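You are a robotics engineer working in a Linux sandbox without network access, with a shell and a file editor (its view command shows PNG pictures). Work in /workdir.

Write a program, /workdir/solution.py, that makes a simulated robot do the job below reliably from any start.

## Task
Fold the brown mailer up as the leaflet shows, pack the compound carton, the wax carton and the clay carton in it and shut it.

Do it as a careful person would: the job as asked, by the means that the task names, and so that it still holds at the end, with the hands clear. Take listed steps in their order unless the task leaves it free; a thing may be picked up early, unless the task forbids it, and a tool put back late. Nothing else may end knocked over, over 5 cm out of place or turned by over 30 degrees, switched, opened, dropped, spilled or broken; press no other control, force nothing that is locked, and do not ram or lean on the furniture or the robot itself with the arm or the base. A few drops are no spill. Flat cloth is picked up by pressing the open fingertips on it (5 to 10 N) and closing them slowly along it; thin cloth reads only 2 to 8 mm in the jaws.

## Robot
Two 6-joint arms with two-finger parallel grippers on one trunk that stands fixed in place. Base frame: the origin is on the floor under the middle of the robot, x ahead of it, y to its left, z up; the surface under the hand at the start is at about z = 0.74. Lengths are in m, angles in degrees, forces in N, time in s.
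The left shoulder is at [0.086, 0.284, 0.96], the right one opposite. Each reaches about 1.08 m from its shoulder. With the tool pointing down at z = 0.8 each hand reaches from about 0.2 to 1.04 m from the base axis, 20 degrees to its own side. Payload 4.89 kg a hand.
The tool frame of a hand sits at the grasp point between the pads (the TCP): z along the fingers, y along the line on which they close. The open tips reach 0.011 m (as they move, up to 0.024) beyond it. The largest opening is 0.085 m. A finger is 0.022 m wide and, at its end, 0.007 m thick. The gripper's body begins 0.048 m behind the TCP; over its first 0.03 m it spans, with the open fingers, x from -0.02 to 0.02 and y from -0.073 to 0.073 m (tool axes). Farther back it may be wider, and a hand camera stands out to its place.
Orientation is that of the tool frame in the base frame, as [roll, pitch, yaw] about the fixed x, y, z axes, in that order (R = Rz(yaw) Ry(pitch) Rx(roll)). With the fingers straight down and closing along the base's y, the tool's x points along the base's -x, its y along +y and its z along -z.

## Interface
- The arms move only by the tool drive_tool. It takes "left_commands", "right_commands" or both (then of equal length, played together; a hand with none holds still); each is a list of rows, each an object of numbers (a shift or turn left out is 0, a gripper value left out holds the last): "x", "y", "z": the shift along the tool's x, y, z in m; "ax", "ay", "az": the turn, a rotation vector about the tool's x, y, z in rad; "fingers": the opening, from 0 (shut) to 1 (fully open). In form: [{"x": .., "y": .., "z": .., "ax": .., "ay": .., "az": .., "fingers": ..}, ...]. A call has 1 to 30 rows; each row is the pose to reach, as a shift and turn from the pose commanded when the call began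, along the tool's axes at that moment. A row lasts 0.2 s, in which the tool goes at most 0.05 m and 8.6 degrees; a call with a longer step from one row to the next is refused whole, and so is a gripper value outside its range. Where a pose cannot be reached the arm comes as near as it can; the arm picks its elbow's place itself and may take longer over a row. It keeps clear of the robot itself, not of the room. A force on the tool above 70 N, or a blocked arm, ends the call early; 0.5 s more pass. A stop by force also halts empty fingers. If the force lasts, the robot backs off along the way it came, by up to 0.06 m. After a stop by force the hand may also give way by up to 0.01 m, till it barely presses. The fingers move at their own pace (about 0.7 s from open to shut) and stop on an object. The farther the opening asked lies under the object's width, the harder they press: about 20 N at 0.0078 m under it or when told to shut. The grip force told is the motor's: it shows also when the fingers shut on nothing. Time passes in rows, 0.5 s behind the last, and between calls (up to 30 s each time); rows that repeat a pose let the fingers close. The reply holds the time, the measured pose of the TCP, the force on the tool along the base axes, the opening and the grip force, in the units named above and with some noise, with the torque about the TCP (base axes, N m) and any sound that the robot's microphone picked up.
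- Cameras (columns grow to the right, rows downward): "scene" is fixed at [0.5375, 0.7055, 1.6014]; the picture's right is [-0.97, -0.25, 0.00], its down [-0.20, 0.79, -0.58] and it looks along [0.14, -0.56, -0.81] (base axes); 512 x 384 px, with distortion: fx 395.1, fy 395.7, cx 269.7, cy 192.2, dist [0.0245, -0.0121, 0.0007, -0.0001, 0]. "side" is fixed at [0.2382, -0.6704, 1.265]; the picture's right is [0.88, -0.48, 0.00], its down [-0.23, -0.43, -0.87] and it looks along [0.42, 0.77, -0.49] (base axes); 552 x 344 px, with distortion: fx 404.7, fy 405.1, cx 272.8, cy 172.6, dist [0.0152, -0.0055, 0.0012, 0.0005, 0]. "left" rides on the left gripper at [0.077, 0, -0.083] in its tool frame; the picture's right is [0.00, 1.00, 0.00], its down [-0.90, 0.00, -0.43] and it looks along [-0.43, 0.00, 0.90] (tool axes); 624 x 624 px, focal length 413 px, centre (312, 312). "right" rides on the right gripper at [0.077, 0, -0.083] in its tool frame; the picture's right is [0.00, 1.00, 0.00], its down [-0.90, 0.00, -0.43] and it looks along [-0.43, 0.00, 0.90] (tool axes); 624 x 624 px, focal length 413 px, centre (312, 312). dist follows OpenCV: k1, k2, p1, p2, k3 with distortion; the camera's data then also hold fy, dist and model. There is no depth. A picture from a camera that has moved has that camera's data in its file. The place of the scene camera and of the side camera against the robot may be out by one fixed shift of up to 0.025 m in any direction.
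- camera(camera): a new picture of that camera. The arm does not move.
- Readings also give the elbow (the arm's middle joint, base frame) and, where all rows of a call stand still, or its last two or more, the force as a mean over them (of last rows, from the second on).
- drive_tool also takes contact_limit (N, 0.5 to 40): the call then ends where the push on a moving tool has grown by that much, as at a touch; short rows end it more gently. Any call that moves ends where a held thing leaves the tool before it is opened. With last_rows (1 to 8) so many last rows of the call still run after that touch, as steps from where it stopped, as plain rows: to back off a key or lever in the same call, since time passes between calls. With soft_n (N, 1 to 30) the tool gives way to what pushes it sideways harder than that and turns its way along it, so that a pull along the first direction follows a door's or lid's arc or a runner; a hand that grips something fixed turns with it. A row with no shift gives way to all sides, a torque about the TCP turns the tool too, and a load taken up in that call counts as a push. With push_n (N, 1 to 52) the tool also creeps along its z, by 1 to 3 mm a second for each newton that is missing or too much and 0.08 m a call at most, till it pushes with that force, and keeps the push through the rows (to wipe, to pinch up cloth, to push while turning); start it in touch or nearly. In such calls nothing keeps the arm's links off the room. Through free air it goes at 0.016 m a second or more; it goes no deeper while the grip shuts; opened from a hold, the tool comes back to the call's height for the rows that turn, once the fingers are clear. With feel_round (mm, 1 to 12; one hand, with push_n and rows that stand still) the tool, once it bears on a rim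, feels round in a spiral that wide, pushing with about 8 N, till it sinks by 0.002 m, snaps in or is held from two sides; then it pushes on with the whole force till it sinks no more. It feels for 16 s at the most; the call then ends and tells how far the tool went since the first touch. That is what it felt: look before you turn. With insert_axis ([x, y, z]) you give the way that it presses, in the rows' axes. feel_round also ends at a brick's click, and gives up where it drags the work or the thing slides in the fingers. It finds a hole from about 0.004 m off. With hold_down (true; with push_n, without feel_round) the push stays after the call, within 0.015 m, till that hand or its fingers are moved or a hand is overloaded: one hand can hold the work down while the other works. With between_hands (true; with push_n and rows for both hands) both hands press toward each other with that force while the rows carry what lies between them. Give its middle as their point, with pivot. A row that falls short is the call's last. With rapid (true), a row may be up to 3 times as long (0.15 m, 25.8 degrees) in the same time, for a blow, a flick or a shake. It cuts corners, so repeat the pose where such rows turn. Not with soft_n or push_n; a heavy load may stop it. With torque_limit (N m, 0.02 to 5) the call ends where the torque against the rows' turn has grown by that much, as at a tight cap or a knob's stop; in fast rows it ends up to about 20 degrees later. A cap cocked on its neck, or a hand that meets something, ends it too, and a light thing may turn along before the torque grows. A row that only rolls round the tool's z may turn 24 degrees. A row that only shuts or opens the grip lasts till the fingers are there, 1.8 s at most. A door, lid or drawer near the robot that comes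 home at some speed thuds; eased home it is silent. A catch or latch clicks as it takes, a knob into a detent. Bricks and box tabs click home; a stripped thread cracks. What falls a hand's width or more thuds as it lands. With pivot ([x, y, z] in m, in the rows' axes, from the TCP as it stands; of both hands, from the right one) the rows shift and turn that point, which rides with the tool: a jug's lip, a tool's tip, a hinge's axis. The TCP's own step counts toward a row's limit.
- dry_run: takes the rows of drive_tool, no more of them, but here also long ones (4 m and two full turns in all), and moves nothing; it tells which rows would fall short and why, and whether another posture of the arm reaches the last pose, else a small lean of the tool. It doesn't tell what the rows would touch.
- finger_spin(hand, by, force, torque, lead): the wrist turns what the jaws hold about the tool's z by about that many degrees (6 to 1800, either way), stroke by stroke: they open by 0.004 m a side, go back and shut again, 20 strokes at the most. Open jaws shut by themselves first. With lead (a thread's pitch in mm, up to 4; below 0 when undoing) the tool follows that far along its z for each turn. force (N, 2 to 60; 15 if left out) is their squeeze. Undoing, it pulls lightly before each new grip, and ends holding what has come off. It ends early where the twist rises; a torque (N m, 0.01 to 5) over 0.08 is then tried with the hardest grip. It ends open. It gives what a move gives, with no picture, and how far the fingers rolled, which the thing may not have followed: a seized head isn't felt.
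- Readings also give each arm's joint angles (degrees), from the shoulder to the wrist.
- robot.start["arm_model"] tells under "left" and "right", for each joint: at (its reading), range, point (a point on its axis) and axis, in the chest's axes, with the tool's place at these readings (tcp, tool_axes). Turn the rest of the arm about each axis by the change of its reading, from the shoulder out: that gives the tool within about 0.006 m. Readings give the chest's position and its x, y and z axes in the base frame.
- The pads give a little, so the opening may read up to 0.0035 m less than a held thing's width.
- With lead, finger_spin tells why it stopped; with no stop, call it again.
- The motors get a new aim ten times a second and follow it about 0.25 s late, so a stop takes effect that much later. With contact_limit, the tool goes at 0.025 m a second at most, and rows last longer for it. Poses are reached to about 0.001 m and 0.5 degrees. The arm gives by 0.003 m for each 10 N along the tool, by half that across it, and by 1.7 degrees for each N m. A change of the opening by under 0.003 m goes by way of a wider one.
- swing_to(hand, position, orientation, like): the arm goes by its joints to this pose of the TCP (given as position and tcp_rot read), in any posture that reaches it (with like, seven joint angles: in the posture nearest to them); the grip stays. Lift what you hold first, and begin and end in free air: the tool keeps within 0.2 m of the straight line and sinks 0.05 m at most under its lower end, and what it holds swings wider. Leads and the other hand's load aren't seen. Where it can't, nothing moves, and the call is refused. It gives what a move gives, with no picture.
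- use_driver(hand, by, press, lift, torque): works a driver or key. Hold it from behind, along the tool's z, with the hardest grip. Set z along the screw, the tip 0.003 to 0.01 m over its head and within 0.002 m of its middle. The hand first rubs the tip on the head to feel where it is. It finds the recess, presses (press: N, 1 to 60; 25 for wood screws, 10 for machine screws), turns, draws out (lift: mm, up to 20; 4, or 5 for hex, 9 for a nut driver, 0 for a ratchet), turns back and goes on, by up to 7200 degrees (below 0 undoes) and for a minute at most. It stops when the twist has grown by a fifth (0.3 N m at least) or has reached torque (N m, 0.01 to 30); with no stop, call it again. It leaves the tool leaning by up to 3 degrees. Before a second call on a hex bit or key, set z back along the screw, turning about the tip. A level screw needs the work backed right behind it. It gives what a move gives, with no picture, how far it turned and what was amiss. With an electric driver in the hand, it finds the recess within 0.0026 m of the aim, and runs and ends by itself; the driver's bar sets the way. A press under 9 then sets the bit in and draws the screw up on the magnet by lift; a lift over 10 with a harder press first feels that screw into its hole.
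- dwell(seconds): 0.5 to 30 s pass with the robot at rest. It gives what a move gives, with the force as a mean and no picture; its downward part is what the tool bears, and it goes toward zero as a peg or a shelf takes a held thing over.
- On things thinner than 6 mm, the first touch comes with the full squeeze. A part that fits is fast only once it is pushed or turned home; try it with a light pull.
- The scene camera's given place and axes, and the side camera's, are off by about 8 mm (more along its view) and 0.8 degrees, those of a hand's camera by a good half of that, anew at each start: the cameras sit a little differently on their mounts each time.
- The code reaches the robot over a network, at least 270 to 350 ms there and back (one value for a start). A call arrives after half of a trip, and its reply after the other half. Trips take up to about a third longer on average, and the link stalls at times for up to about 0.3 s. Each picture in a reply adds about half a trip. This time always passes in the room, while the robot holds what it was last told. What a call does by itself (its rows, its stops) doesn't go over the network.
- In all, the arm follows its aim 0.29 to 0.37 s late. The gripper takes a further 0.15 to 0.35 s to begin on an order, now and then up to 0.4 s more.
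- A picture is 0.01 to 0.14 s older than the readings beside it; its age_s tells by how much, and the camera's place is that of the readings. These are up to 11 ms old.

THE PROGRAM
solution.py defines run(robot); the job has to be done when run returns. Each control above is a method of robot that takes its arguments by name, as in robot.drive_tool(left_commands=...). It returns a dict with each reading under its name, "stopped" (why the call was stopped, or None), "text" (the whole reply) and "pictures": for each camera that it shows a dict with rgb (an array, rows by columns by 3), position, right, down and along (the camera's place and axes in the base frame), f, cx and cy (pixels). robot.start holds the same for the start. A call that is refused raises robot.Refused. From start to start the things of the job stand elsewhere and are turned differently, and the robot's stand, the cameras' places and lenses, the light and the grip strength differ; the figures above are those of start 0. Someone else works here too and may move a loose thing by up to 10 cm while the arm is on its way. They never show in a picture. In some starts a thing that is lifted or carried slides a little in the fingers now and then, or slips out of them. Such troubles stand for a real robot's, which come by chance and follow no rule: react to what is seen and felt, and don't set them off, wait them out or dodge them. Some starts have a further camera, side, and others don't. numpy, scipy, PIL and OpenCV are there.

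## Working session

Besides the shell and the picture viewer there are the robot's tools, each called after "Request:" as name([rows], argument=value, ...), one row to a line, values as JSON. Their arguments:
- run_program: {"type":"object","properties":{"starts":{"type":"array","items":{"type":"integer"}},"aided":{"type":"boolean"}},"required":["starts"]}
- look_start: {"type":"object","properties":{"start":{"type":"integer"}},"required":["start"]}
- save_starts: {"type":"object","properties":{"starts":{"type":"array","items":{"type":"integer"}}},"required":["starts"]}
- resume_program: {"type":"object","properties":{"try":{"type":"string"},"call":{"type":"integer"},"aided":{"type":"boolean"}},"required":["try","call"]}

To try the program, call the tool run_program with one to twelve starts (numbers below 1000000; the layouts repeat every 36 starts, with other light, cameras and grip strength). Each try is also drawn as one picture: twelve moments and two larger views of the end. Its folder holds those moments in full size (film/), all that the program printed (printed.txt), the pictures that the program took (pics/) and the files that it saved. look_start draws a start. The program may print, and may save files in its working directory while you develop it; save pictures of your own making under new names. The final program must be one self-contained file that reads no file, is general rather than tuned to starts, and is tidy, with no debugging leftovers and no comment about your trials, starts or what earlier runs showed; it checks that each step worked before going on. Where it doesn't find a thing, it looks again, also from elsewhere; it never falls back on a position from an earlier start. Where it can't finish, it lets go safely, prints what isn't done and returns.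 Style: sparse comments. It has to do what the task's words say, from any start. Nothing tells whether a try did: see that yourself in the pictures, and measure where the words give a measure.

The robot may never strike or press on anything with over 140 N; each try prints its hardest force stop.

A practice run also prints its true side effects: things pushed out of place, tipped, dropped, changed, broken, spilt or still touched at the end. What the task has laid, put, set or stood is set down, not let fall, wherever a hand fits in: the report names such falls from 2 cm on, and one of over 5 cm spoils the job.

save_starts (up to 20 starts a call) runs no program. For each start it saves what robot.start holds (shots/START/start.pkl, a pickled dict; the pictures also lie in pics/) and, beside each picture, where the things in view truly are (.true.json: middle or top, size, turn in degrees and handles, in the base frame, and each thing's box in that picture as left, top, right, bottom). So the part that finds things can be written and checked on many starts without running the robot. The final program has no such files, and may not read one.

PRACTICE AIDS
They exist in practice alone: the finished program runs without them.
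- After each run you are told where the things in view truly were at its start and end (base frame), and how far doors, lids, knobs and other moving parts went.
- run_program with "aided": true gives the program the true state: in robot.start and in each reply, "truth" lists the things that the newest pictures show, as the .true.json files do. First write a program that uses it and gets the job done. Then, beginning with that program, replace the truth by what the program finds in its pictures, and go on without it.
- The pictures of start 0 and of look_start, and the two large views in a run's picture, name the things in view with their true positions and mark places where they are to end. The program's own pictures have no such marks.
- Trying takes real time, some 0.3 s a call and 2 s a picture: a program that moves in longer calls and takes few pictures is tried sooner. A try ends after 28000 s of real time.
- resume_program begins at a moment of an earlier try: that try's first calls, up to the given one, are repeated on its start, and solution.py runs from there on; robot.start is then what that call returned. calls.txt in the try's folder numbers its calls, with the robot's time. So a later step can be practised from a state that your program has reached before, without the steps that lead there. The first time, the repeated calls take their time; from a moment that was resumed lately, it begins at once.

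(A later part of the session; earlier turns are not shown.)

```bash
cd /workdir; cat dev/final.py; python3 dev/final.py; wc solution.py
```

```text
import re
src = ''.join(open(f'/workdir/dev/{f}.py').read() + ('\n' if f != 'job' else '') for f in ('core', 'see', 'fold', 'job'))
src = src.replace("    def log(self, *a, **k):\n        pass\n\n", '')
src = re.sub(r'(?m)^ *self\.log\(.*\)\n', '', src)
src = re.sub(r'\n{4,}', '\n\n\n', src)
compile(src, 'solution.py', 'exec')
open('/workdir/solution.py', 'w').write(src)
print(len(src.splitlines()), 'lines; longest', max(map(len, src.splitlines())))
1145 lines; longest 225
 1145  7136 55571 solution.py
```

```bash
cd /workdir; sed -n 1,420p solution.py
```

```text
"""Fold the mailer, pack the three cartons and shut it.

Places are in mm. A waypoint is (x, y, z, spin, lean x, lean y, opening): the point between the finger tips,
the hand's turn about the vertical, the way its body leans from there in degrees, and the jaws' opening.
The mailer's frame has its origin under the middle of the base, x to the right and y toward the lid.
"""
import re

import cv2
import numpy as np
from scipy.optimize import least_squares
from scipy.spatial.transform import Rotation as Rot

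HAND = {1: 'right', -1: 'left'}
ARM_BASE = {1: np.array([60., -420.]), -1: np.array([60., 420.])}
DOWN = np.diag([-1., 1., -1.])


class Failed(Exception):
    pass


class Missed(Failed):
    """A failure that is worth another try."""


def cos(deg):
    return np.cos(np.radians(deg))


def sin(deg):
    return np.sin(np.radians(deg))


def wrap(deg, period=360):
    return (deg + period / 2) % period - period / 2


def turn2(deg):
    return np.array([[cos(deg), -sin(deg)], [sin(deg), cos(deg)]])


def attitude(w):
    return Rot.from_rotvec([-w[5], w[4], 0], degrees=True).as_matrix() @ Rot.from_euler('z', w[3], degrees=True).as_matrix() @ DOWN


def tip_ahead(opening):
    return np.sqrt(57.5 ** 2 - (opening / 2 - 5.6) ** 2) - 34


def tcp_of(w):
    R = attitude(w)
    return w[:3] - tip_ahead(w[6]) * R[:, 2], R


def waypoint_of(p, R, opening):
    up = -R[:, 2]
    lean = up[:2] / max(np.hypot(*up[:2]), 1e-9) * np.degrees(np.arccos(min(up[2], 1)))
    twist = Rot.from_rotvec([-lean[1], lean[0], 0], degrees=True).as_matrix().T @ R @ DOWN
    return np.r_[p + tip_ahead(opening) * R[:, 2], np.degrees(np.arctan2(twist[1, 0], twist[0, 0])), lean, opening]


class Frame:
    """A place and heading on the table. With side -1, waypoints are mirrored to the left half."""

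    def __init__(self, xy, yaw, z):
        self.origin, self.yaw = np.r_[xy[:2], z].astype(float), wrap(yaw + 90) - 90

    @property
    def pose(self):
        return np.r_[self.origin[:2], self.yaw]

    def vector(self, v, side=1):
        return np.r_[turn2(self.yaw) @ [side * v[0], v[1]], v[2]]

    def point(self, p, side=1):
        return self.origin + self.vector(p, side)

    def local(self, p, side=1):
        return self.unturn(np.asarray(p[:3]) - self.origin, side)

    def unturn(self, v, side=1):
        return np.r_[turn2(-self.yaw) @ v[:2] * [side, 1], v[2]]

    def __call__(self, side, x, y, z, spin=0, lx=0, ly=0, opening=0):
        return np.r_[self.point((x, y, z), side), side * spin + self.yaw + 90, self.vector((lx, ly, 0), side)[:2], opening]


class Arms:
    def __init__(self, robot):
        self.robot, self.last, self.clicks = robot, robot.start, 0
        self.aim = {s: self.measured(s, min(self.gap(s), 85)) for s in HAND}
        self.asked = {s: self.aim[s][6] for s in HAND}

    def read(self, s, key):
        return self.last[f'{HAND[s]}_{key}']

    def gap(self, s):
        return 1000 * self.read(s, 'finger_gap')

    def force(self, s):
        return np.array(self.last.get(HAND[s] + '_mean force', self.read(s, 'wrist_force')))

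    def measured(self, s, opening=None):
        R = Rot.from_euler('xyz', self.read(s, 'tcp_rot'), degrees=True).as_matrix()
        return waypoint_of(1000 * np.array(self.read(s, 'position')), R, self.aim[s][6] if opening is None else opening)

    def tip(self, s):
        return self.measured(s)[:3]

    def moved(self, s, by, lean=0):
        w = self.aim[s].copy()
        w[:3] += by
        w[4:6] += lean
        return w

    def steps(self, s, points, step):
        out, a = [], self.aim[s]
        for b in points:
            n = max(1, int(np.ceil(np.linalg.norm(b[:3] - a[:3]) / step - 1e-3)))
            while True:
                part = [a + (b - a) * k / n for k in range(n + 1)]
                poses = [tcp_of(w) for w in part]
                if all(np.linalg.norm(p - q) < 48 and np.trace(P.T @ Q) > 1 + 2 * cos(8.3) for (p, P), (q, Q) in zip(poses, poses[1:])):
                    break
                n += 1
            out += part[1:]
            a = b
        return out

    def rows(self, s, points, grip, final):
        p0, R0 = tcp_of(self.aim[s])
        rows = []
        for w in points:
            p, R = tcp_of(w)
            values = np.r_[R0.T @ (p - p0) / 1000, Rot.from_matrix(R0.T @ R).as_rotvec()]
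            rows.append(dict(zip(('x', 'y', 'z', 'ax', 'ay', 'az'), values.round(7).tolist())))
            opening = w[6] if grip is None else grip
            change, left = abs(opening - self.asked[s]), abs(opening - final) if grip is None else 0
            if min(change, left) >= 3.2 or left < .01 and change > .7:
                self.asked[s] = opening
                rows[-1]['fingers'] = float(np.clip(opening / 85, 0, 1))
        return rows

    def move(self, paths, step=45, wait=0, grip=None, along=None, carrying=False, **options):
        """Play each hand's waypoints; `grip` overrides the opening asked. False if the call was stopped."""
        for _ in range(12):
            paths = {s: self.steps(s, points, step) for s, points in paths.items()}
            n = max(map(len, paths.values()))
            paths = {s: v + v[-1:] * (n - len(v)) for s, v in paths.items()}
            for s, v in paths.items():
                part = (v + v[-1:] * wait)[:30]
                options[HAND[s] + '_commands'] = self.rows(s, part, grip, v[-1][6])
                if along is not None:
                    options['insert_axis'] = (attitude(self.aim[s]).T @ along).tolist()
                self.aim[s] = part[-1]
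            self.last = self.robot.drive_tool(**options)
            self.clicks += str(self.last.get('heard')).count('click')
            stopped, done = self.last['stopped'], 30 if n + wait > 30 else None
            if not stopped and 'push_n' not in options and any(np.linalg.norm(self.tip(s) - self.aim[s][:3]) > 25 for s in paths):
                self.aim = {s: self.measured(s) for s in HAND}
                raise Failed('an arm fell short')
            for s in HAND if stopped else paths:
                if stopped or 'push_n' in options or wait and not done and np.linalg.norm(self.force(s)) < 1.2:
                    self.aim[s] = self.measured(s)
            if stopped:
                self.asked.update({s: -9 for s in paths if any('fingers' in row for row in options[HAND[s] + '_commands'])})
                if carrying or 'left the tool' not in stopped:
                    return False
                row = re.search(r'row (\d+)', stopped)
                done = max(1, int(row[1]) - 1 if row else 1)
            if not done:
                return True
            paths = {s: v[min(done, n - 1):] for s, v in paths.items()}
        return False

    def go(self, s, *points, **options):
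        return self.move({s: points}, **options)

    def picture(self, camera):
        return self.robot.camera(camera=camera)['pictures'][camera]


TABLE = 740
CARTONS = {'compound': (115, 36, 18), 'wax': (75, 50, 17), 'clay': (85, 45, 16)}
DYE = {'compound': (-12, .3), 'wax': (204, .15), 'clay': (115, .22)}
FINGERS = np.array([(0, 624), (0, 560), (165, 450), (215, 455), (235, 370), (270, 345), (355, 345), (390, 370), (410, 455), (460, 450), (624, 560), (624, 624)])


def oblong(x0, x1, y0, y1):
    return [(x0, y0), (x1, y0), (x1, y1), (x0, y1)]


def blank():
    """Each panel of the flat blank: its parent, a point on its crease, the crease's direction and its outline."""
    panels = {'base': (None, (0, 0), (1, 0), oblong(-108.2, 108.2, -69, 69)),
              'front': ('base', (0, -69), (-1, 0), oblong(-105, 105, -144, -69)),
              'back': ('base', (0, 69), (1, 0), oblong(-105, 105, 69, 144)),
              'lid': ('back', (0, 144), (1, 0), oblong(-97, 97, 144, 278.5)),
              'tuck': ('lid', (0, 278.5), (1, 0), [(-92, 278.5), (92, 278.5), (92, 326), (86, 340), (72, 346.5), (-72, 346.5), (-86, 340), (-92, 326)])}
    ear = np.array([(105, 72.5), (166, 72.5), (168.5, 75), (168.5, 127), (144, 139), (105, 141.3)])
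    wing = [(97, 146), (108, 148), (120, 154), (135, 168), (150, 186), (162, 204), (162, 249), (97, 271)]
    for s, side in HAND.items():
        for name, parent, x, outline in (('front ear', 'front', 105, ear * (1, -1)), ('back ear', 'back', 105, ear), ('wing', 'lid', 97, wing),
                                         ('outer', 'base', 108.2, oblong(108.2, 183.2, -70.5, 70.5)),
                                         ('top', side + ' outer', 183.2, oblong(183.2, 190.1, -66, 66)),
                                         ('inner', side + ' top', 190.1, [(190.1, -65.3), (263.8, -62.6), (263.8, 62.6), (190.1, 65.3)])):
            panels[f'{side} {name}'] = parent, (s * x, 0), (0, -s), np.multiply(outline, (s, 1))
    return panels


def border(outline):
    """Points along a panel's edge, each on both faces and a little farther along."""
    points = []
    for a, b in zip(outline, np.roll(outline, -1, 0)):
        length = np.linalg.norm(b - a)
        n = max(1, int(length / 8))
        for k in range(n):
            p = a + (b - a) * (k + .5) / n
            points.append([(*p, 1.5), (*p, -1.5), (*p + (b - a) / length, 1.5)])
    return np.array(points)


PANELS = blank()
OUTLINE = np.concatenate([panel[3] for panel in PANELS.values()])
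BORDERS = {name: border(np.array(panel[3], float)) for name, panel in PANELS.items()}


def folded(pose, angles):
    """Turn and shift of each panel, for the mailer at (x, y, yaw) with its creases bent by these angles."""
    placed = {None: (cv2.Rodrigues(np.radians([0., 0, pose[2]]))[0], np.r_[pose[:2], TABLE + 1.5])}
    for name, (parent, point, axis, _) in PANELS.items():
        R, t = placed[parent]
        if angles.get(name):
            Q, p = cv2.Rodrigues(np.radians(angles[name]) * np.r_[axis, 0.])[0], np.r_[point, 0]
            R, t = R @ Q, t + R @ (p - Q @ p)
        placed[name] = R, t
    return placed


def faces(placed):
    return [np.array([(*p, z) for z in (-1.5, 1.5) for p in PANELS[name][3]]) @ placed[name][0].T + placed[name][1] for name in PANELS]


def sample(image, uv):
    uv = uv.astype(np.float32)
    return cv2.remap(image, uv[..., 0], uv[..., 1], cv2.INTER_LINEAR)


class View:
    """A hand camera's picture. `error` is that camera's shift (mm) and turn (degrees) on its mount."""

    def __init__(self, picture, error):
        self.error = error
        self.place = 1000 * np.array(picture['position'])
        self.axes = Rot.from_matrix([picture[k] for k in ('right', 'down', 'along')]).as_matrix()
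        self.f, self.centre = picture['f'], np.array([picture['cx'], picture['cy']]) - .5
        rgb = cv2.GaussianBlur(np.asarray(picture['rgb'], np.float32), (0, 0), .7)
        self.clear = cv2.fillPoly(np.ones(rgb.shape[:2], np.uint8), [FINGERS], 0).astype(np.float32)
        white = np.median(rgb[rgb[..., 2] >= np.percentile(rgb[..., 2], 88)], 0)
        self.tone = np.log(rgb / white + .04).astype(np.float32)
        self.brown = self.tone[..., 0] - self.tone[..., 2]
        green = self.tone[..., 1] - self.tone[..., 2]
        card = (self.brown > .3) & (green > .3 * self.brown) & (green < .9 * self.brown)
        self.votes = self.clear * (self.tone[..., 0] > -2) * (1. * card - ((np.abs(self.brown) < .2) & (self.tone[..., 2] > -1))).astype(np.float32)

    def project(self, points, error=None):
        error = self.error if error is None else error
        q = ((points - self.place) @ self.axes.T - error[:3]) @ cv2.Rodrigues(np.radians(error[3:]))[0]
        return self.f * q[..., :2] / np.maximum(q[..., 2:], 1) + self.centre

    def ground(self, uv, z):
        ray = np.r_[(uv - self.centre) / self.f, 1] @ self.axes
        return (self.place + ray * (z - self.place[2]) / ray[2])[:2]

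    def silhouette(self, placed):
        mask = np.zeros(self.brown.shape, np.uint8)
        for face in faces(placed):
            cv2.fillConvexPoly(mask, cv2.convexHull((self.project(face) * 16).astype(np.int32)), 1, shift=4)
        return mask.astype(np.float32)

    def edges(self, placed, reach):
        """Pair points of the model's silhouette with the nearest step from brown card to paler ground."""
        local = np.concatenate(list(BORDERS.values()))
        panel = np.repeat(np.arange(len(PANELS)), [len(b) for b in BORDERS.values()])
        uv = self.project(np.concatenate([b @ placed[name][0].T + placed[name][1] for name, b in BORDERS.items()]))
        tangent = uv[:, 2] - uv[:, 0]
        normal = tangent[:, ::-1] * (1, -1) / np.linalg.norm(tangent, axis=1, keepdims=True).clip(1e-6)
        local, panel, uv, normal = np.r_[local, local], np.r_[panel, panel], np.r_[uv, uv], np.r_[normal, -normal]
        every, face = np.arange(len(uv)), np.einsum('ijk,ik->ij', uv[:, :2], normal).argmax(1)
        local, uv = local[every, face], uv[every, face]

        def across(image, offsets):
            return sample(image, uv[:, None] + np.array(offsets)[:, None] * normal[:, None])
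        inside = across(self.silhouette(placed), [-5, -3, 2, 4, 7]) > .5
        due = (inside == [1, 1, 0, 0, 0]).all(1) & (across(self.clear, [-reach - 2, reach + 2]) > .9).all(1)
        offsets = np.arange(-reach - 2, reach + 3)
        brown, blue = across(self.brown, offsets), across(self.tone[..., 2].copy(), offsets)
        step = brown[:, :-2] - brown[:, 2:]
        k = (step[:, 1:-1] * (1 - .4 * np.abs(offsets[2:-2]) / reach)).argmax(1) + 1
        a, b, c = (step[every, k + d] for d in (-1, 0, 1))
        shift = offsets[k + 1] + np.clip((c - a) / 2 / (2 * b - a - c).clip(1e-6), -1, 1)
        due &= across(self.tone[..., 2].copy(), [4, 7]).max(1) > -1.6
        due &= np.isin(every, np.unique(np.where(due[:, None], uv // 8, -1), axis=0, return_index=True)[1])
        found = due & (b > .13) & (brown[every, k + 3] < .3) & (blue[every, k + 3] > -1.6)
        return panel[found], local[found], normal[found], (uv + shift[:, None] * normal)[found], due.sum()

    def cartons(self, name, floor=TABLE):
        """Frames of the patches that have this carton's colour and outline, the best first."""
        (hue, level), size = DYE[name], CARTONS[name]
        dye, stray = np.moveaxis((self.tone[..., ::2] - self.tone[..., 1:2]) @ turn2(hue), 2, 0)
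        dye *= np.abs(stray) < .4 * dye + .015
        near = cv2.dilate((dye > level).astype(np.uint8), np.ones((19, 19))) > 0
        glare = self.tone.min(2) > .16
        mask = cv2.morphologyEx(((near & (dye > level / 2.5) | glare) * self.clear).astype(np.uint8), cv2.MORPH_CLOSE, np.ones((9, 9)))
        ways = np.array([(cos(a), sin(a)) for a in range(0, 360, 10)]).T
        corners = np.array([(x, y, z) for x in (-.5, .5) for y in (-.5, .5) for z in (0, 1)]) * size
        found = []
        for patch in cv2.findContours(mask, cv2.RETR_EXTERNAL, cv2.CHAIN_APPROX_SIMPLE)[0]:
            if cv2.contourArea(patch) < 200 or near[patch[:, 0, 1], patch[:, 0, 0]].mean() < .3:
                continue
            span = (patch[:, 0] @ ways).max(0)

            def misfit(p):
                return (self.project(np.c_[corners[:, :2] @ turn2(p[2]).T + p[:2], corners[:, 2] + floor]) @ ways).max(0) - span
            middle = self.ground(patch[:, 0].mean(0), floor + size[2])
            fit = min((least_squares(misfit, [*middle, yaw]) for yaw in (0, 60, 120)), key=lambda fit: fit.cost)
            off = np.sqrt(np.mean(fit.fun ** 2)) * np.linalg.norm(self.place - [*fit.x[:2], floor]) / self.f
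            if off < 4.5:
                found.append((off, Frame(fit.x, fit.x[2], floor)))
        return sorted(found, key=lambda f: f[0])


def fit_mailer(views, pose, angles=None, loose=None, reaches=(14, 7, 4), mounts=()):
    """Fit the pose, the `loose` angles (name: spread) and the `mounts` (camera errors) to the silhouettes."""
    angles, loose = dict(angles or {}), loose or {}
    prior = np.r_[pose, [angles.get(name, 0) for name in loose], np.zeros(6 * len(mounts))]
    spread = np.r_[40, 40, 10, list(loose.values()), [5, 5, 9, .5, .5, .5] * len(mounts)]
    x, first = prior.copy(), 3 + len(loose)

    def model(x):
        return folded(x[:3], {**angles, **dict(zip(loose, x[3:]))})

    def misfit(x):
        placed = model(x)
        R, t = (np.array([placed[name][k] for name in PANELS]) for k in (0, 1))
        errors = {id(e): x[first + 6 * k:first + 6 * k + 6] for k, e in enumerate(mounts)}
        return np.concatenate([((view.project(np.einsum('nij,nj->ni', R[panel], local) + t[panel], errors.get(id(view.error))) - uv) * normal).sum(1)
                               for view, (panel, local, normal, uv, _) in zip(views, pairs)])

    def softened(x, scale):
        off = misfit(x)
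        return np.r_[np.sign(off) * scale * np.sqrt(np.log1p((off / scale) ** 2)), (x - prior) / spread]
    for reach in reaches:
        pairs = [view.edges(model(x), reach) for view in views]
        x = least_squares(softened, x, x_scale=spread, max_nfev=25, args=(reach / 5,)).x
        for k, error in enumerate(mounts):
            error[:] = x[first + 6 * k:first + 6 * k + 6]
    good = (np.abs(misfit(x)) < 2).sum()
    return x[:3], {**angles, **dict(zip(loose, x[3:]))}, good / max(40, sum(p[4] for p in pairs))


def cover(views, pose, angles):
    placed = folded(pose, angles)
    return sum(np.vdot(view.votes, view.silhouette(placed)) for view in views)


def search_pose(views, pose, angles):
    shifts = [(x, y, yaw) for x in range(-125, 126, 25) for y in range(-125, 126, 25) for yaw in range(-36, 37, 12)]
    pose = max((np.add(pose, d) for d in shifts), key=lambda p: cover(views, p, angles))
    return max((pose + np.divide(d, 3) for d in shifts if max(map(abs, d)) < 26), key=lambda p: cover(views, p, angles))


def search_angle(views, pose, angles, name):
    """The crease's angle that covers the most brown; where the outline can't tell, the expected one."""
    return max(range(0, 111, 5), key=lambda a: cover(views, pose, {**angles, name: a}) - 6 * abs(a - angles[name]))


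GRID = np.stack(np.meshgrid(np.arange(152., 1250, 4), np.arange(-750., 750, 4), indexing='ij'), -1)


def cell(xy):
    return np.round((np.asarray(xy) - GRID[0, 0]) / 4).astype(int)


def from_above(view, image):
    """The image laid on the table's grid, and where it was in sight."""
    uv = view.project(np.dstack([GRID, np.full(GRID.shape[:2], TABLE)]))
    return sample(image, uv), sample(view.clear, uv) > .99


def footprint(pose, offset=0):
    mask = np.zeros(GRID.shape[:2], np.uint8)
    for face in faces(folded(pose, {})):
        cv2.fillConvexPoly(mask, cv2.convexHull(cell(face[:, :2] + offset)[:, ::-1].astype(np.int32)), 1)
    return mask


def find_blank(views):
    """Rough pose of the flat blank, wherever it lies."""
    votes = 0
    for view in views:
        brown, seen = from_above(view, view.brown)
        votes = votes + seen * np.where((brown > .3) & (brown < 1.1), 1, -1)
    votes = np.pad(np.sign(votes).astype(np.float32), 90)
    middle, best = cell((700, 0)), (-np.inf, None)
    for yaw in range(0, 360, 3):
        shape = footprint((*GRID[tuple(middle)], yaw))[middle[0] - 90:middle[0] + 91, middle[1] - 90:middle[1] + 91]
        scores = cv2.matchTemplate(votes, 2. * shape.astype(np.float32) - cv2.dilate(shape, np.ones((9, 9))), cv2.TM_CCORR)
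        at = np.unravel_index(scores.argmax(), scores.shape)
        best = max(best, (scores[at], (*GRID[at], yaw)))
    return np.array(best[1])


def table_edge(views):
    """x of the table's near edge: the longest step from dark floor to pale top."""
    steps = 0
    for view in views:
        (blue, seen), (brown, _) = from_above(view, view.tone[..., 2].copy()), from_above(view, view.brown)
        seen &= np.abs(brown) < .3
```

```bash
cd /workdir; sed -n 420,800p solution.py
```

```text
        seen &= np.abs(brown) < .3
        steps = steps + (np.clip(blue[2:] - blue[:-2], 0, .3) * seen[2:] * seen[:-2]).sum(1)
    return GRID[1 + steps[:cell((680, 0))[0]].argmax(), 0, 0]


def bare_table(views):
    """Where some view shows nothing but plain, pale table."""
    bare = False
    for view in views:
        contrast = cv2.morphologyEx(view.tone[..., 1], cv2.MORPH_GRADIENT, np.ones((3, 3)))
        plain = (np.ptp(view.tone, axis=2) < .2) & (view.tone[..., 1] > -1) & (contrast < .09)
        plain, seen = from_above(view, cv2.erode(cv2.medianBlur(plain.astype(np.uint8), 3), np.ones((3, 3))))
        bare = bare | seen & (plain > 0)
    _, labels, stats, _ = cv2.connectedComponentsWithStats((~bare).astype(np.uint8))
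    return bare | (stats[labels, cv2.CC_STAT_AREA] < 12)


def patch(frame, size):
    corners = [frame.point((x * size[0], y * size[1], 0))[:2] for x, y in oblong(-.5, .5, -.5, .5)]
    return cv2.fillConvexPoly(np.zeros(GRID.shape[:2], np.uint8), cell(corners)[:, ::-1].astype(np.int32), 1)


def distance_to(mask):
    return 4 * cv2.distanceTransform((mask == 0).astype(np.uint8), cv2.DIST_L2, 5)


HINGE = np.array([69, 76.5])
PERCH = 170, -50, 250, 0, 15
BESIDE = 235, -20, 160, -30, 35


def upright(deg):
    """The (y, z) direction that leans so far toward the mailer's front."""
    return np.array([-sin(deg), cos(deg)])


def inner_finger(x, z, lean, opening):
    return x + opening / 2 * cos(lean), -10, z - opening / 2 * sin(lean), 0, lean, 0, opening


def raising(a):
    r = np.interp(a, (4, 25, 45), (138, 112, 102))
    return inner_finger(108.2 + r * cos(a) + 6 * sin(a), r * sin(a) - cos(a), np.interp(a, (40, 90), (45, 40)), np.interp(a, (45, 85), (0, 64)))


def over(place, z, opening, y=0):
    """The hand above a carton, with the jaws across it."""
    return Frame(place.origin, wrap(place.yaw, 180) - 90, place.origin[2])(1, 0, y, z, 0, 0, -6, opening)


def between(start, goal, k):
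    """A stage of the blank's way, on which it reaches no farther from the robot than at either end."""
    def far(yaw):
        return (OUTLINE @ turn2(yaw)[0]).max()
    yaw = start.yaw + k * wrap(goal.yaw - start.yaw)
    x, y = (1 - k) * (start.origin[:2] + (far(start.yaw), 0)) + k * (goal.origin[:2] + (far(goal.yaw), 0))
    return Frame((x - far(yaw), y), yaw, TABLE)


class Folder:
    """The hands' work on the mailer, in its frame `box`."""

    def __init__(self, robot):
        self.arms = Arms(robot)
        self.box = self.holder = None
        self.angles, self.slack = dict.fromkeys(list(PANELS)[1:], 0), {}

    def expect(self, angles, slack=8):
        self.angles.update(angles)
        self.slack.update(dict.fromkeys(angles, slack))

    def go(self, s, *points, **options):
        return self.arms.go(s, *(self.box(s, *p) for p in points), **options)

    def both(self, paths, **options):
        return self.arms.move({s: [self.box(s, *p) for p in points] for s, points in paths.items()}, **options)

    def tip(self, s):
        return self.box.local(self.arms.tip(s), s)

    def force(self, s):
        return self.box.unturn(self.arms.force(s), s)

    def touch_down(self, s, depth, step=1.5):
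        if self.arms.go(s, self.arms.moved(s, [0, 0, -depth]), step=step, contact_limit=3):
            raise Missed('the finger found nothing to touch')

    def press(self, s, newtons, touch=True):
        """Hold the card down from just above it. The arm gives outward under load, so draw it in meanwhile."""
        arms = self.arms
        if touch:
            self.touch_down(s, 22, 2)
        start = arms.tip(s)
        inward = ARM_BASE[s] - start[:2]
        ramp = [arms.moved(s, np.r_[inward / np.linalg.norm(inward) * .12 * newtons * k, 0]) for k in (0, .2, .45, .65, .8, .9, 1)]
        arms.go(s, *ramp, wait=3, push_n=newtons, along=[0, 0, -1], hold_down=True)
        self.holder = s, start[:2], self.box.origin[:2].copy(), newtons
        self.follow()

    def follow(self):
        s, start, origin, _ = self.holder
        self.box.origin[:2] = origin + self.arms.tip(s)[:2] - start

    def ease(self, s, newtons, rise):
        arms = self.arms
        outward = arms.tip(s)[:2] - ARM_BASE[s]
        eased = np.r_[outward / np.linalg.norm(outward) * .12 * newtons, .45 * newtons]
        arms.go(s, arms.moved(s, eased / 2), arms.moved(s, eased), arms.moved(s, eased + [0, 0, rise]), wait=2)

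    def release(self):
        self.follow()
        (s, _, _, newtons), self.holder = self.holder, None
        self.ease(s, newtons, 15)

    def let_go(self):
        """Take the holding hand off the mailer and up to its perch."""
        if self.holder:
            s = self.holder[0]
            w = self.arms.aim[s]
            if w[6] < 20 and self.tip(s)[0] > 95:
                self.arms.go(s, np.r_[w[:6], 26], wait=2)
            self.release()
            self.arms.go(s, self.arms.moved(s, [0, 0, TABLE + 140 - self.arms.aim[s][2]]))
            self.go(s, PERCH)

    def lift(self, s, edge, normal, hinge, pose, newtons, marks, lean=0):
        """Press a finger's side on a panel's cut edge and carry the edge up round its crease by friction."""
        edge, normal, arm = np.array(edge, float), np.array(normal, float), np.subtract(edge, hinge)
        arms, radius = self.arms, np.linalg.norm(arm)
        outward = arm / radius
        self.go(s, (*edge - normal * 14, 9, *pose), wait=2)
        self.touch_down(s, 12)
        self.follow()
        z = self.tip(s)[2]
        self.go(s, (*edge - normal * 14, z + 3, *pose), (*edge + normal * 20, z + 3, *pose), (*edge + normal * 20, z - 2.5, *pose), wait=2)
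        self.go(s, (*edge + normal * 15, z - 2.9, *pose), wait=6, push_n=newtons, along=-self.box.vector((*normal, 0), s))

        def radial(a):
            return self.box.vector((*outward * cos(a), sin(a)), s)

        def facing(a):
            return radial(a) if normal @ outward else self.box.vector((*normal, 0), s)

        reached = 0
        for a, b in zip((0, *marks), marks):
            arc = [arms.moved(s, radius * (radial(t) - radial(a)), -lean * (t - a) * radial(0)[:2]) for t in np.linspace(a, b, 7)[1:]]
            arms.go(s, *arc, wait=2, push_n=newtons, along=-facing((a + b) / 2))
            if np.linalg.norm(arms.tip(s) - arc[-1][:3]) > 7:
                break
            reached = b
        arms.go(s, *(arms.moved(s, radius * (radial(b - d) - radial(b)) + off * facing(b - d)) for d, off in ((b / 8, 2), (b / 4, 6), (b / 2.5, 25))), wait=1)
        if reached < marks[-2]:
            raise Missed('a panel would not come up')

    def slide(self, goal):
        """Press lightly on the blank with both hands and take it toward the goal."""
        arms, start = self.arms, self.box
        mean = start.yaw + wrap(goal.yaw - start.yaw) / 2
        across = turn2(-90 - mean) @ [125, 0]

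        def spot(frame, s, z):
            w = frame(1, *s * across + (0, 25), z)
            w[3:6] = wrap(frame.yaw - mean), 0, -12 * s
            return w
        arms.move({s: [spot(start, s, 60), spot(start, s, 10)] for s in HAND}, wait=2)
        for s in HAND:
            self.touch_down(s, 16, 2)
        z = {s: self.tip(s)[2] - 6 for s in HAND}
        arms.move({s: [spot(start, s, z[s])] for s in HAND}, wait=2)
        way = [between(start, goal, k) for k in np.linspace(0, 1, 7)[1:]]
        arms.move({s: [spot(frame, s, z[s]) for frame in way] for s in HAND}, step=5, wait=2)
        self.box = goal
        arms.move({s: [spot(goal, s, 10), spot(goal, s, 60)] for s in HAND})

    def hold(self, s, newtons, *points):
        """Come down along the waypoints and press at the last. False if something is in the way."""
        self.go(s, *points[:-1], wait=1)
        if not self.go(s, points[-1], contact_limit=6):
            return False
        self.press(s, newtons)
        return True

    def hold_far(self, s):
        return self.hold(s, 45, (-10, 45, 25, 0, 25, 5), (-10, 45, 12, 0, 25, 5))

    def hold_wide(self, s):
        return self.hold(s, 50, *((10, -8, z, 0, 0, -15, 85) for z in (130, 40, 12)))

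    def front_wall(self):
        if self.angles['front'] < 25:
            self.go(1, (40, -165, 60, 0))
            self.lift(1, (40, -144), (0, -1), (40, -69), (0,), 11, (20, 40, 60, 80))

        def at(a):
            return 40, -69 - 62 * cos(a) - 11 * sin(a), 1.5 + 62 * sin(a) - 7 * cos(a), 0, np.interp(a, (60, 110), (0, 20)), -25
        self.go(1, (40, -168, 25, 0, 0, -25), (40, -158, 9, 0, 0, -25), at(16), *map(at, (30, 45, 60, 75, 90, 105, 120, 135)), step=15, wait=2)
        for a in 145, 155:
            self.go(1, at(a), step=5, wait=3)
        self.go(1, *map(at, (130, 100)), (50, -120, 70, 0, 20, -10), step=20, wait=1)
        self.go(1, (110, -120, 130, 0, 20, -10))
        self.expect({'left front ear': -10, 'right front ear': -10})

    def lift_lid(self):
        self.expect({'lid': 0, 'tuck': 0})
        self.go(1, (125, 200, 130, 70, 12), (115, 296, 30, 90, 0, -8))
        self.lift(1, (92, 292), (1, 0), (92, 69), (90, 0, -8), 8, (22, 44, 62), .4)
        self.go(1, (190, 200, 180, 70, 15))

    def back_wall(self):
        """Get a finger under the tuck, swing the lid up with it and fold the back wall far over."""
        def at(a, r, x, lx=12, ly=15, spin=0):
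            return x, 69 + r * cos(a) + 12 * sin(a), r * sin(a) - 8 * cos(a), spin, lx, ly

        def peg(a, x=None):
            return at(a, 232, x or np.interp(a, (25, 70), (80, 70)), 40, np.interp(a, (40, 100), (0, 15)), 90)
        self.go(1, (230, 100, 200, 45, 30), (190, 250, 130, 90, 40, -5), peg(20, 135), peg(6, 135), peg(6), *map(peg, range(15, 101, 8)), wait=1)
        self.go(1, *map(peg, range(90, 29, -12)))
        self.release()
        self.go(-1, (40, -8, 125, 0, 15, -15, 70))
        if not self.hold(-1, 45, (230, 0, 130, 90, 18, 0, 70), (225, 0, 40, 90, 18, 0, 70), (225, 0, 12, 90, 18, 0, 70)):
            raise Failed('the side flap could not be held')
        self.go(1, *map(peg, range(40, 113, 9)), at(122, 200, 50, 30, 18, 60), at(124, 150, 20, 18, 18, 30))
        self.go(1, at(126, 110, -10), at(128, 64, -30), step=25, wait=2)
        for a in 145, 156:
            self.go(1, at(a, 64, -30), step=5, wait=3)
        self.go(1, at(128, 64, -30), at(122, 150, 20, 18, 18), at(115, 215, 60, 35, 18), at(95, 232, 70, 40, 15), at(72, 232, 80, 40, 10), at(70, 220, 190, 40, 10), (225, 150, 150, 0, 40, 10), (235, -30, 200, 0, 30), step=35)
        self.expect({'left back ear': -6, 'right back ear': -6})

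    def hold_base(self, s):
        return self.hold(s, 40, (60, -5, 140, 90, 15), (45, -5, 90, 90, 15), (45, -5, 12, 90, 15))

    def ears(self, s):
        def at(end, a):
            ly = np.interp(a, (0, 45, 90, 155), (22, 0, -3, -10) if end > 0 else (-13, -5, 0, 4))
            return 105 + 45 * cos(a) + 8 * sin(a), end * (73 - 45 * sin(a) + 8 * cos(a)), 30, -90, 59, ly
        self.go(s, BESIDE)
        for end in 1, -1:
            if self.angles[HAND[s] + (' back ear' if end > 0 else ' front ear')] > 52:
                continue
            self.follow()
            self.go(s, (225, end * 110, 90, -90, 59, end * 10), (177, end * 117, 35, *at(end, -30)[3:]), *(at(end, a) for a in range(-30, 100, 15)), step=25, wait=2)
            self.go(s, *(at(end, a) for a in (105, 120, 135, 145, 158)), wait=3)
            self.go(s, *(at(end, a) for a in (135, 110, 85, 65)), (200, end * 20, 50, -90, 59, 0), wait=1)
        self.go(s, BESIDE)
        self.expect({'front': 74, 'back': 71})

    def hold_ears(self, s):
        """Draw the front and back wall upright by the top edges of their ears, and hold the mailer down there."""
        self.go(s, (113, 0, 130, 90, 0, 0, 85), (113, 0, 90, 90, 0, 0, 85), wait=3)
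        for opening, low in (50, 65), (62, 68):
            self.go(s, (113, 0, 88, 90, 0, 0, 85), wait=2)
            self.touch_down(s, 26, 2)
            z = self.tip(s)[2] - 3
            self.go(s, *((113 - inward, 0, z + (low - z) * k, 90, 0, 0, 85 + (opening - 85) * k) for k, inward in ((0, 0), (.4, 0), (.55, 6), (.7, 12), (1, 12))), wait=3)
            if opening == 50:
                self.go(s, (101, 0, 88, 90, 0, 0, opening))
        self.press(s, 25, False)
        self.expect({'front': 92, 'back': 92, **{name: 90 for name in PANELS if name.endswith('ear')}}, 4)

    def side_flap(self, s):
        """Lift the flap's end, get a finger under it and crease the outer wall."""
        def at(a):
            r = np.interp(a, (4, 25, 45), (138, 112, 108))
            return 108.2 + r * cos(a) + 6 * sin(a), -10, r * sin(a) - cos(a), 0, 45
        self.expect({HAND[s] + ' top': 0}, 4)
        if self.angles[HAND[s] + ' outer'] + self.angles[HAND[s] + ' inner'] < 20:
            self.go(s, (250, 0, 90, -60, 30), (250, 0, 30, -90))
            self.lift(s, (264.5, 0), (1, 0), (186.6, 0), (-90,), 8, (25, 50, 75))
        else:
            self.go(s, (295, -10, 170, 0, 30))
        self.go(s, (295, -10, 50, -20, 35), (285, -10, 9, 0, 45), *map(at, range(4, 117, 7)), step=20, wait=3)
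        self.go(s, *map(at, range(105, 30, -10)), (240, -10, 60, 0, 45), (250, -10, 170, 0, 25))

    def side_wall(self, s):
        def rolling(a):
            lean, r = np.interp(a, (0, 90, 135, 180), (40, 32, 15, 0)), np.interp(a, (0, 60, 90, 180), (27, 46, 50, 46))
            off = np.interp(a, (0, 60), (8, 1.5))
            x, z = np.interp(a, (90, 120), (108.2, 101.3)) - r * sin(a) + off * cos(a), 75 + r * cos(a) + off * sin(a)
            return inner_finger(x, z, lean, 64 if a < 90 else (110.5 - x) / cos(lean))
        self.go(s, (255, -10, 170, 0, 30), (250, -10, 45, 0, 45))
        self.go(s, *map(raising, range(36, 91, 9)), step=20, wait=2)
        for aa in (15, 30, 45, 60, 75, 90), (100, 110, 120, 130), (140, 150, 160), (170, 180):
            self.go(s, *map(rolling, aa), step=6, wait=2)
        self.let_go()
        self.seat_tabs(s)

    def seat_tabs(self, s):
        """With the jaws loosely round the double wall, press its top down with the palm till both tabs click."""
        arms = self.arms
        arms.clicks = 0
        self.go(s, (105, -10, 14, 0, 0, 0, 7.5), step=4, wait=2)
        for opening in 7.5, 4, 8, 11.5, 7, 1, 8.5:
            arms.go(s, np.r_[arms.aim[s][:6], opening], wait=9, push_n=52, along=[0, 0, -1])
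            if arms.clicks < 2:
                arms.go(s, arms.moved(s, [0, 0, -4]), step=1.5, wait=3)
            if arms.clicks >= 2:
                break
        arms.go(s, arms.aim[s], wait=6, push_n=25, along=[0, 0, -1], hold_down=True)
        self.box.origin += self.box.vector((self.tip(s)[0] - 105, 0, 0), s)
        self.holder = s, arms.tip(s)[:2], self.box.origin[:2].copy(), 25
        if arms.clicks < 2:
            raise Failed('the tabs did not click home')
        self.expect({HAND[s] + ' outer': 90, HAND[s] + ' top': 92, HAND[s] + ' inner': 87, 'front': 91, 'back': 91}, 1.5)

    def grasp(self, s, place, size):
        arms, width = self.arms, size[1]
        arms.go(s, over(place, 60, width + 20), over(place, 28, width + 20), wait=1)
        if arms.go(s, over(place, 7, width + 20), step=5, contact_limit=6):
            arms.go(s, over(place, 4.5, width), grip=0, wait=4)
            if abs(arms.gap(s) - width) < 5:
                return True
            arms.go(s, over(place, 6, width + 20), wait=2)
        arms.go(s, over(place, 60, width + 20))
        return False

    def carry(self, s, *points, **options):
        """False if the carton met something or was lost."""
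        return self.arms.go(s, *points, grip=0, carrying=True, **options) and self.arms.gap(s) > points[-1][6] - 8

    def set_down(self, s, place, width):
        """Lower the carton till it stands and let go; False, and no letting go, if it is stopped on the way."""
        self.carry(s, over(place, 25, width), step=5, contact_limit=5)
        for _ in range(3):
            if 8 < self.arms.tip(s)[2] - place.origin[2] < 32:
                self.carry(s, over(place, 1, width), step=3, contact_limit=4)
        z = self.arms.tip(s)[2] - place.origin[2]
        if z > 15 and self.arms.gap(s) > width - 8:
            return False
        self.arms.go(s, over(place, z + 1, width + 7), wait=2)
        self.arms.go(s, over(place, max(z, 37), width + 7), step=15)
        return True

    def push_aside(self, s, start, end, width):
        """Push a carton along the base with shut fingers."""
        side = np.sign(end)
        near, far = (s * (x - side * (width / 2 + 14)) for x in (start - 6 * side, end))
        self.go(s, (near, 3, 130, 0, 0, -6), (near, 3, 40, 0, 0, -6), wait=1)
        if self.go(s, (near, 3, 9, 0, 0, -6), step=6, contact_limit=6):
            self.go(s, (far, 3, 9, 0, 0, -6), step=6, wait=2)
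        back = self.tip(s)[0] - 6 * s * side
        self.go(s, (back, 3, 14, 0, 0, -6), (back, 3, 40, 0, 0, -6), (back, -5, 130, 0, 0, -6))

    def hold_wall(self, s):
        return self.hold(s, 40, (140, -35, 150, 90, 14, 0, 54), (110, -31, 110, 90, 14, 0, 54), (107, -31, 92, 90, 14, 0, 54))

    def wing(self, s):
        """Sweep a wing round with one finger, then pinch it flat against the lid so that it stays square."""
        def at(a):
            pad = 69 - 46 * sin(a) + 1.5 * cos(a) + np.interp(a, (70, 100), (7, 0))
            opening = np.interp(a, (70, 90, 130, 160), (50, 96 - pad, 90 - pad, 71.4 - pad))
            return 102.7 + 46 * cos(a) + 1.5 * sin(a), pad + opening / 2, 128, 90, 59, 0, opening
        self.go(s, (250, 20, 190, 45, 40, 0, 50), (225, 135, 170, 90, 59, 0, 50), *map(at, range(-40, 91, 10)), step=30, wait=1)
        self.go(s, *map(at, (100, 110, 120, 130, 140, 150, 164)), wait=5)
        self.go(s, *map(at, (150, 135, 120, 105, 90, 75)), (200, 50, 170, 90, 59, 0, 52), (230, -20, 200, 45, 30, 0, 52))

    def tuck(self, s):
        """Bend the tuck forward in the jaws, no farther than needed: its spring is what keeps the lid shut."""
        def at(lid, bend, opening=0):
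            return 10, *HINGE + 134.5 * upright(lid) + 30 * upright(lid + bend), 90, 0, -lid - bend, opening
        self.go(s, (150, 0, 300, 90, 0, 0, 70), (10, 72, 295, 90, 0, 0, 70), at(-1, 1, 70), wait=1)
        self.go(s, at(0, 0), wait=4)
        self.go(s, *(at(-18 * k, 95 * k) for k in np.linspace(0, 1, 15)), wait=2)
        self.go(s, at(-10, 75), at(0, 58), at(8, 49), at(10, 48), at(3, 48, 30), at(1, 48, 60), wait=1)
        self.arms.go(s, self.arms.moved(s, self.box.vector((0, *50 * upright(48)))))

    def shut(self, s):
        """One finger bends the tuck in past the front wall while the other closes the lid. The other hand backs the mailer."""
        def on_lid(lid, r):
            return HINGE + r * upright(lid) + 1.5 * upright(lid - 90)

        def on_tuck(lid, tuck):
            return HINGE + 134.5 * upright(lid) + np.interp(lid, (30, 55), (44, 41)) * upright(lid + tuck) + 1.5 * upright(lid + tuck - 90)

        def leading(lid, tuck, rise=0):
            return 0, *on_tuck(lid, tuck) + (35, rise), 90, 0, 0, 70

        def steering(lid, tuck):
            a, b = on_lid(lid, 98), on_tuck(lid, tuck)
            return 0, *(a + b) / 2 + (np.interp(tuck, (85, 105), (0, 3)), 0), 90, 0, np.degrees(np.arctan2(b[1] - a[1], a[0] - b[0])), np.linalg.norm(b - a)

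        def closing(lid, lean, opening):
```

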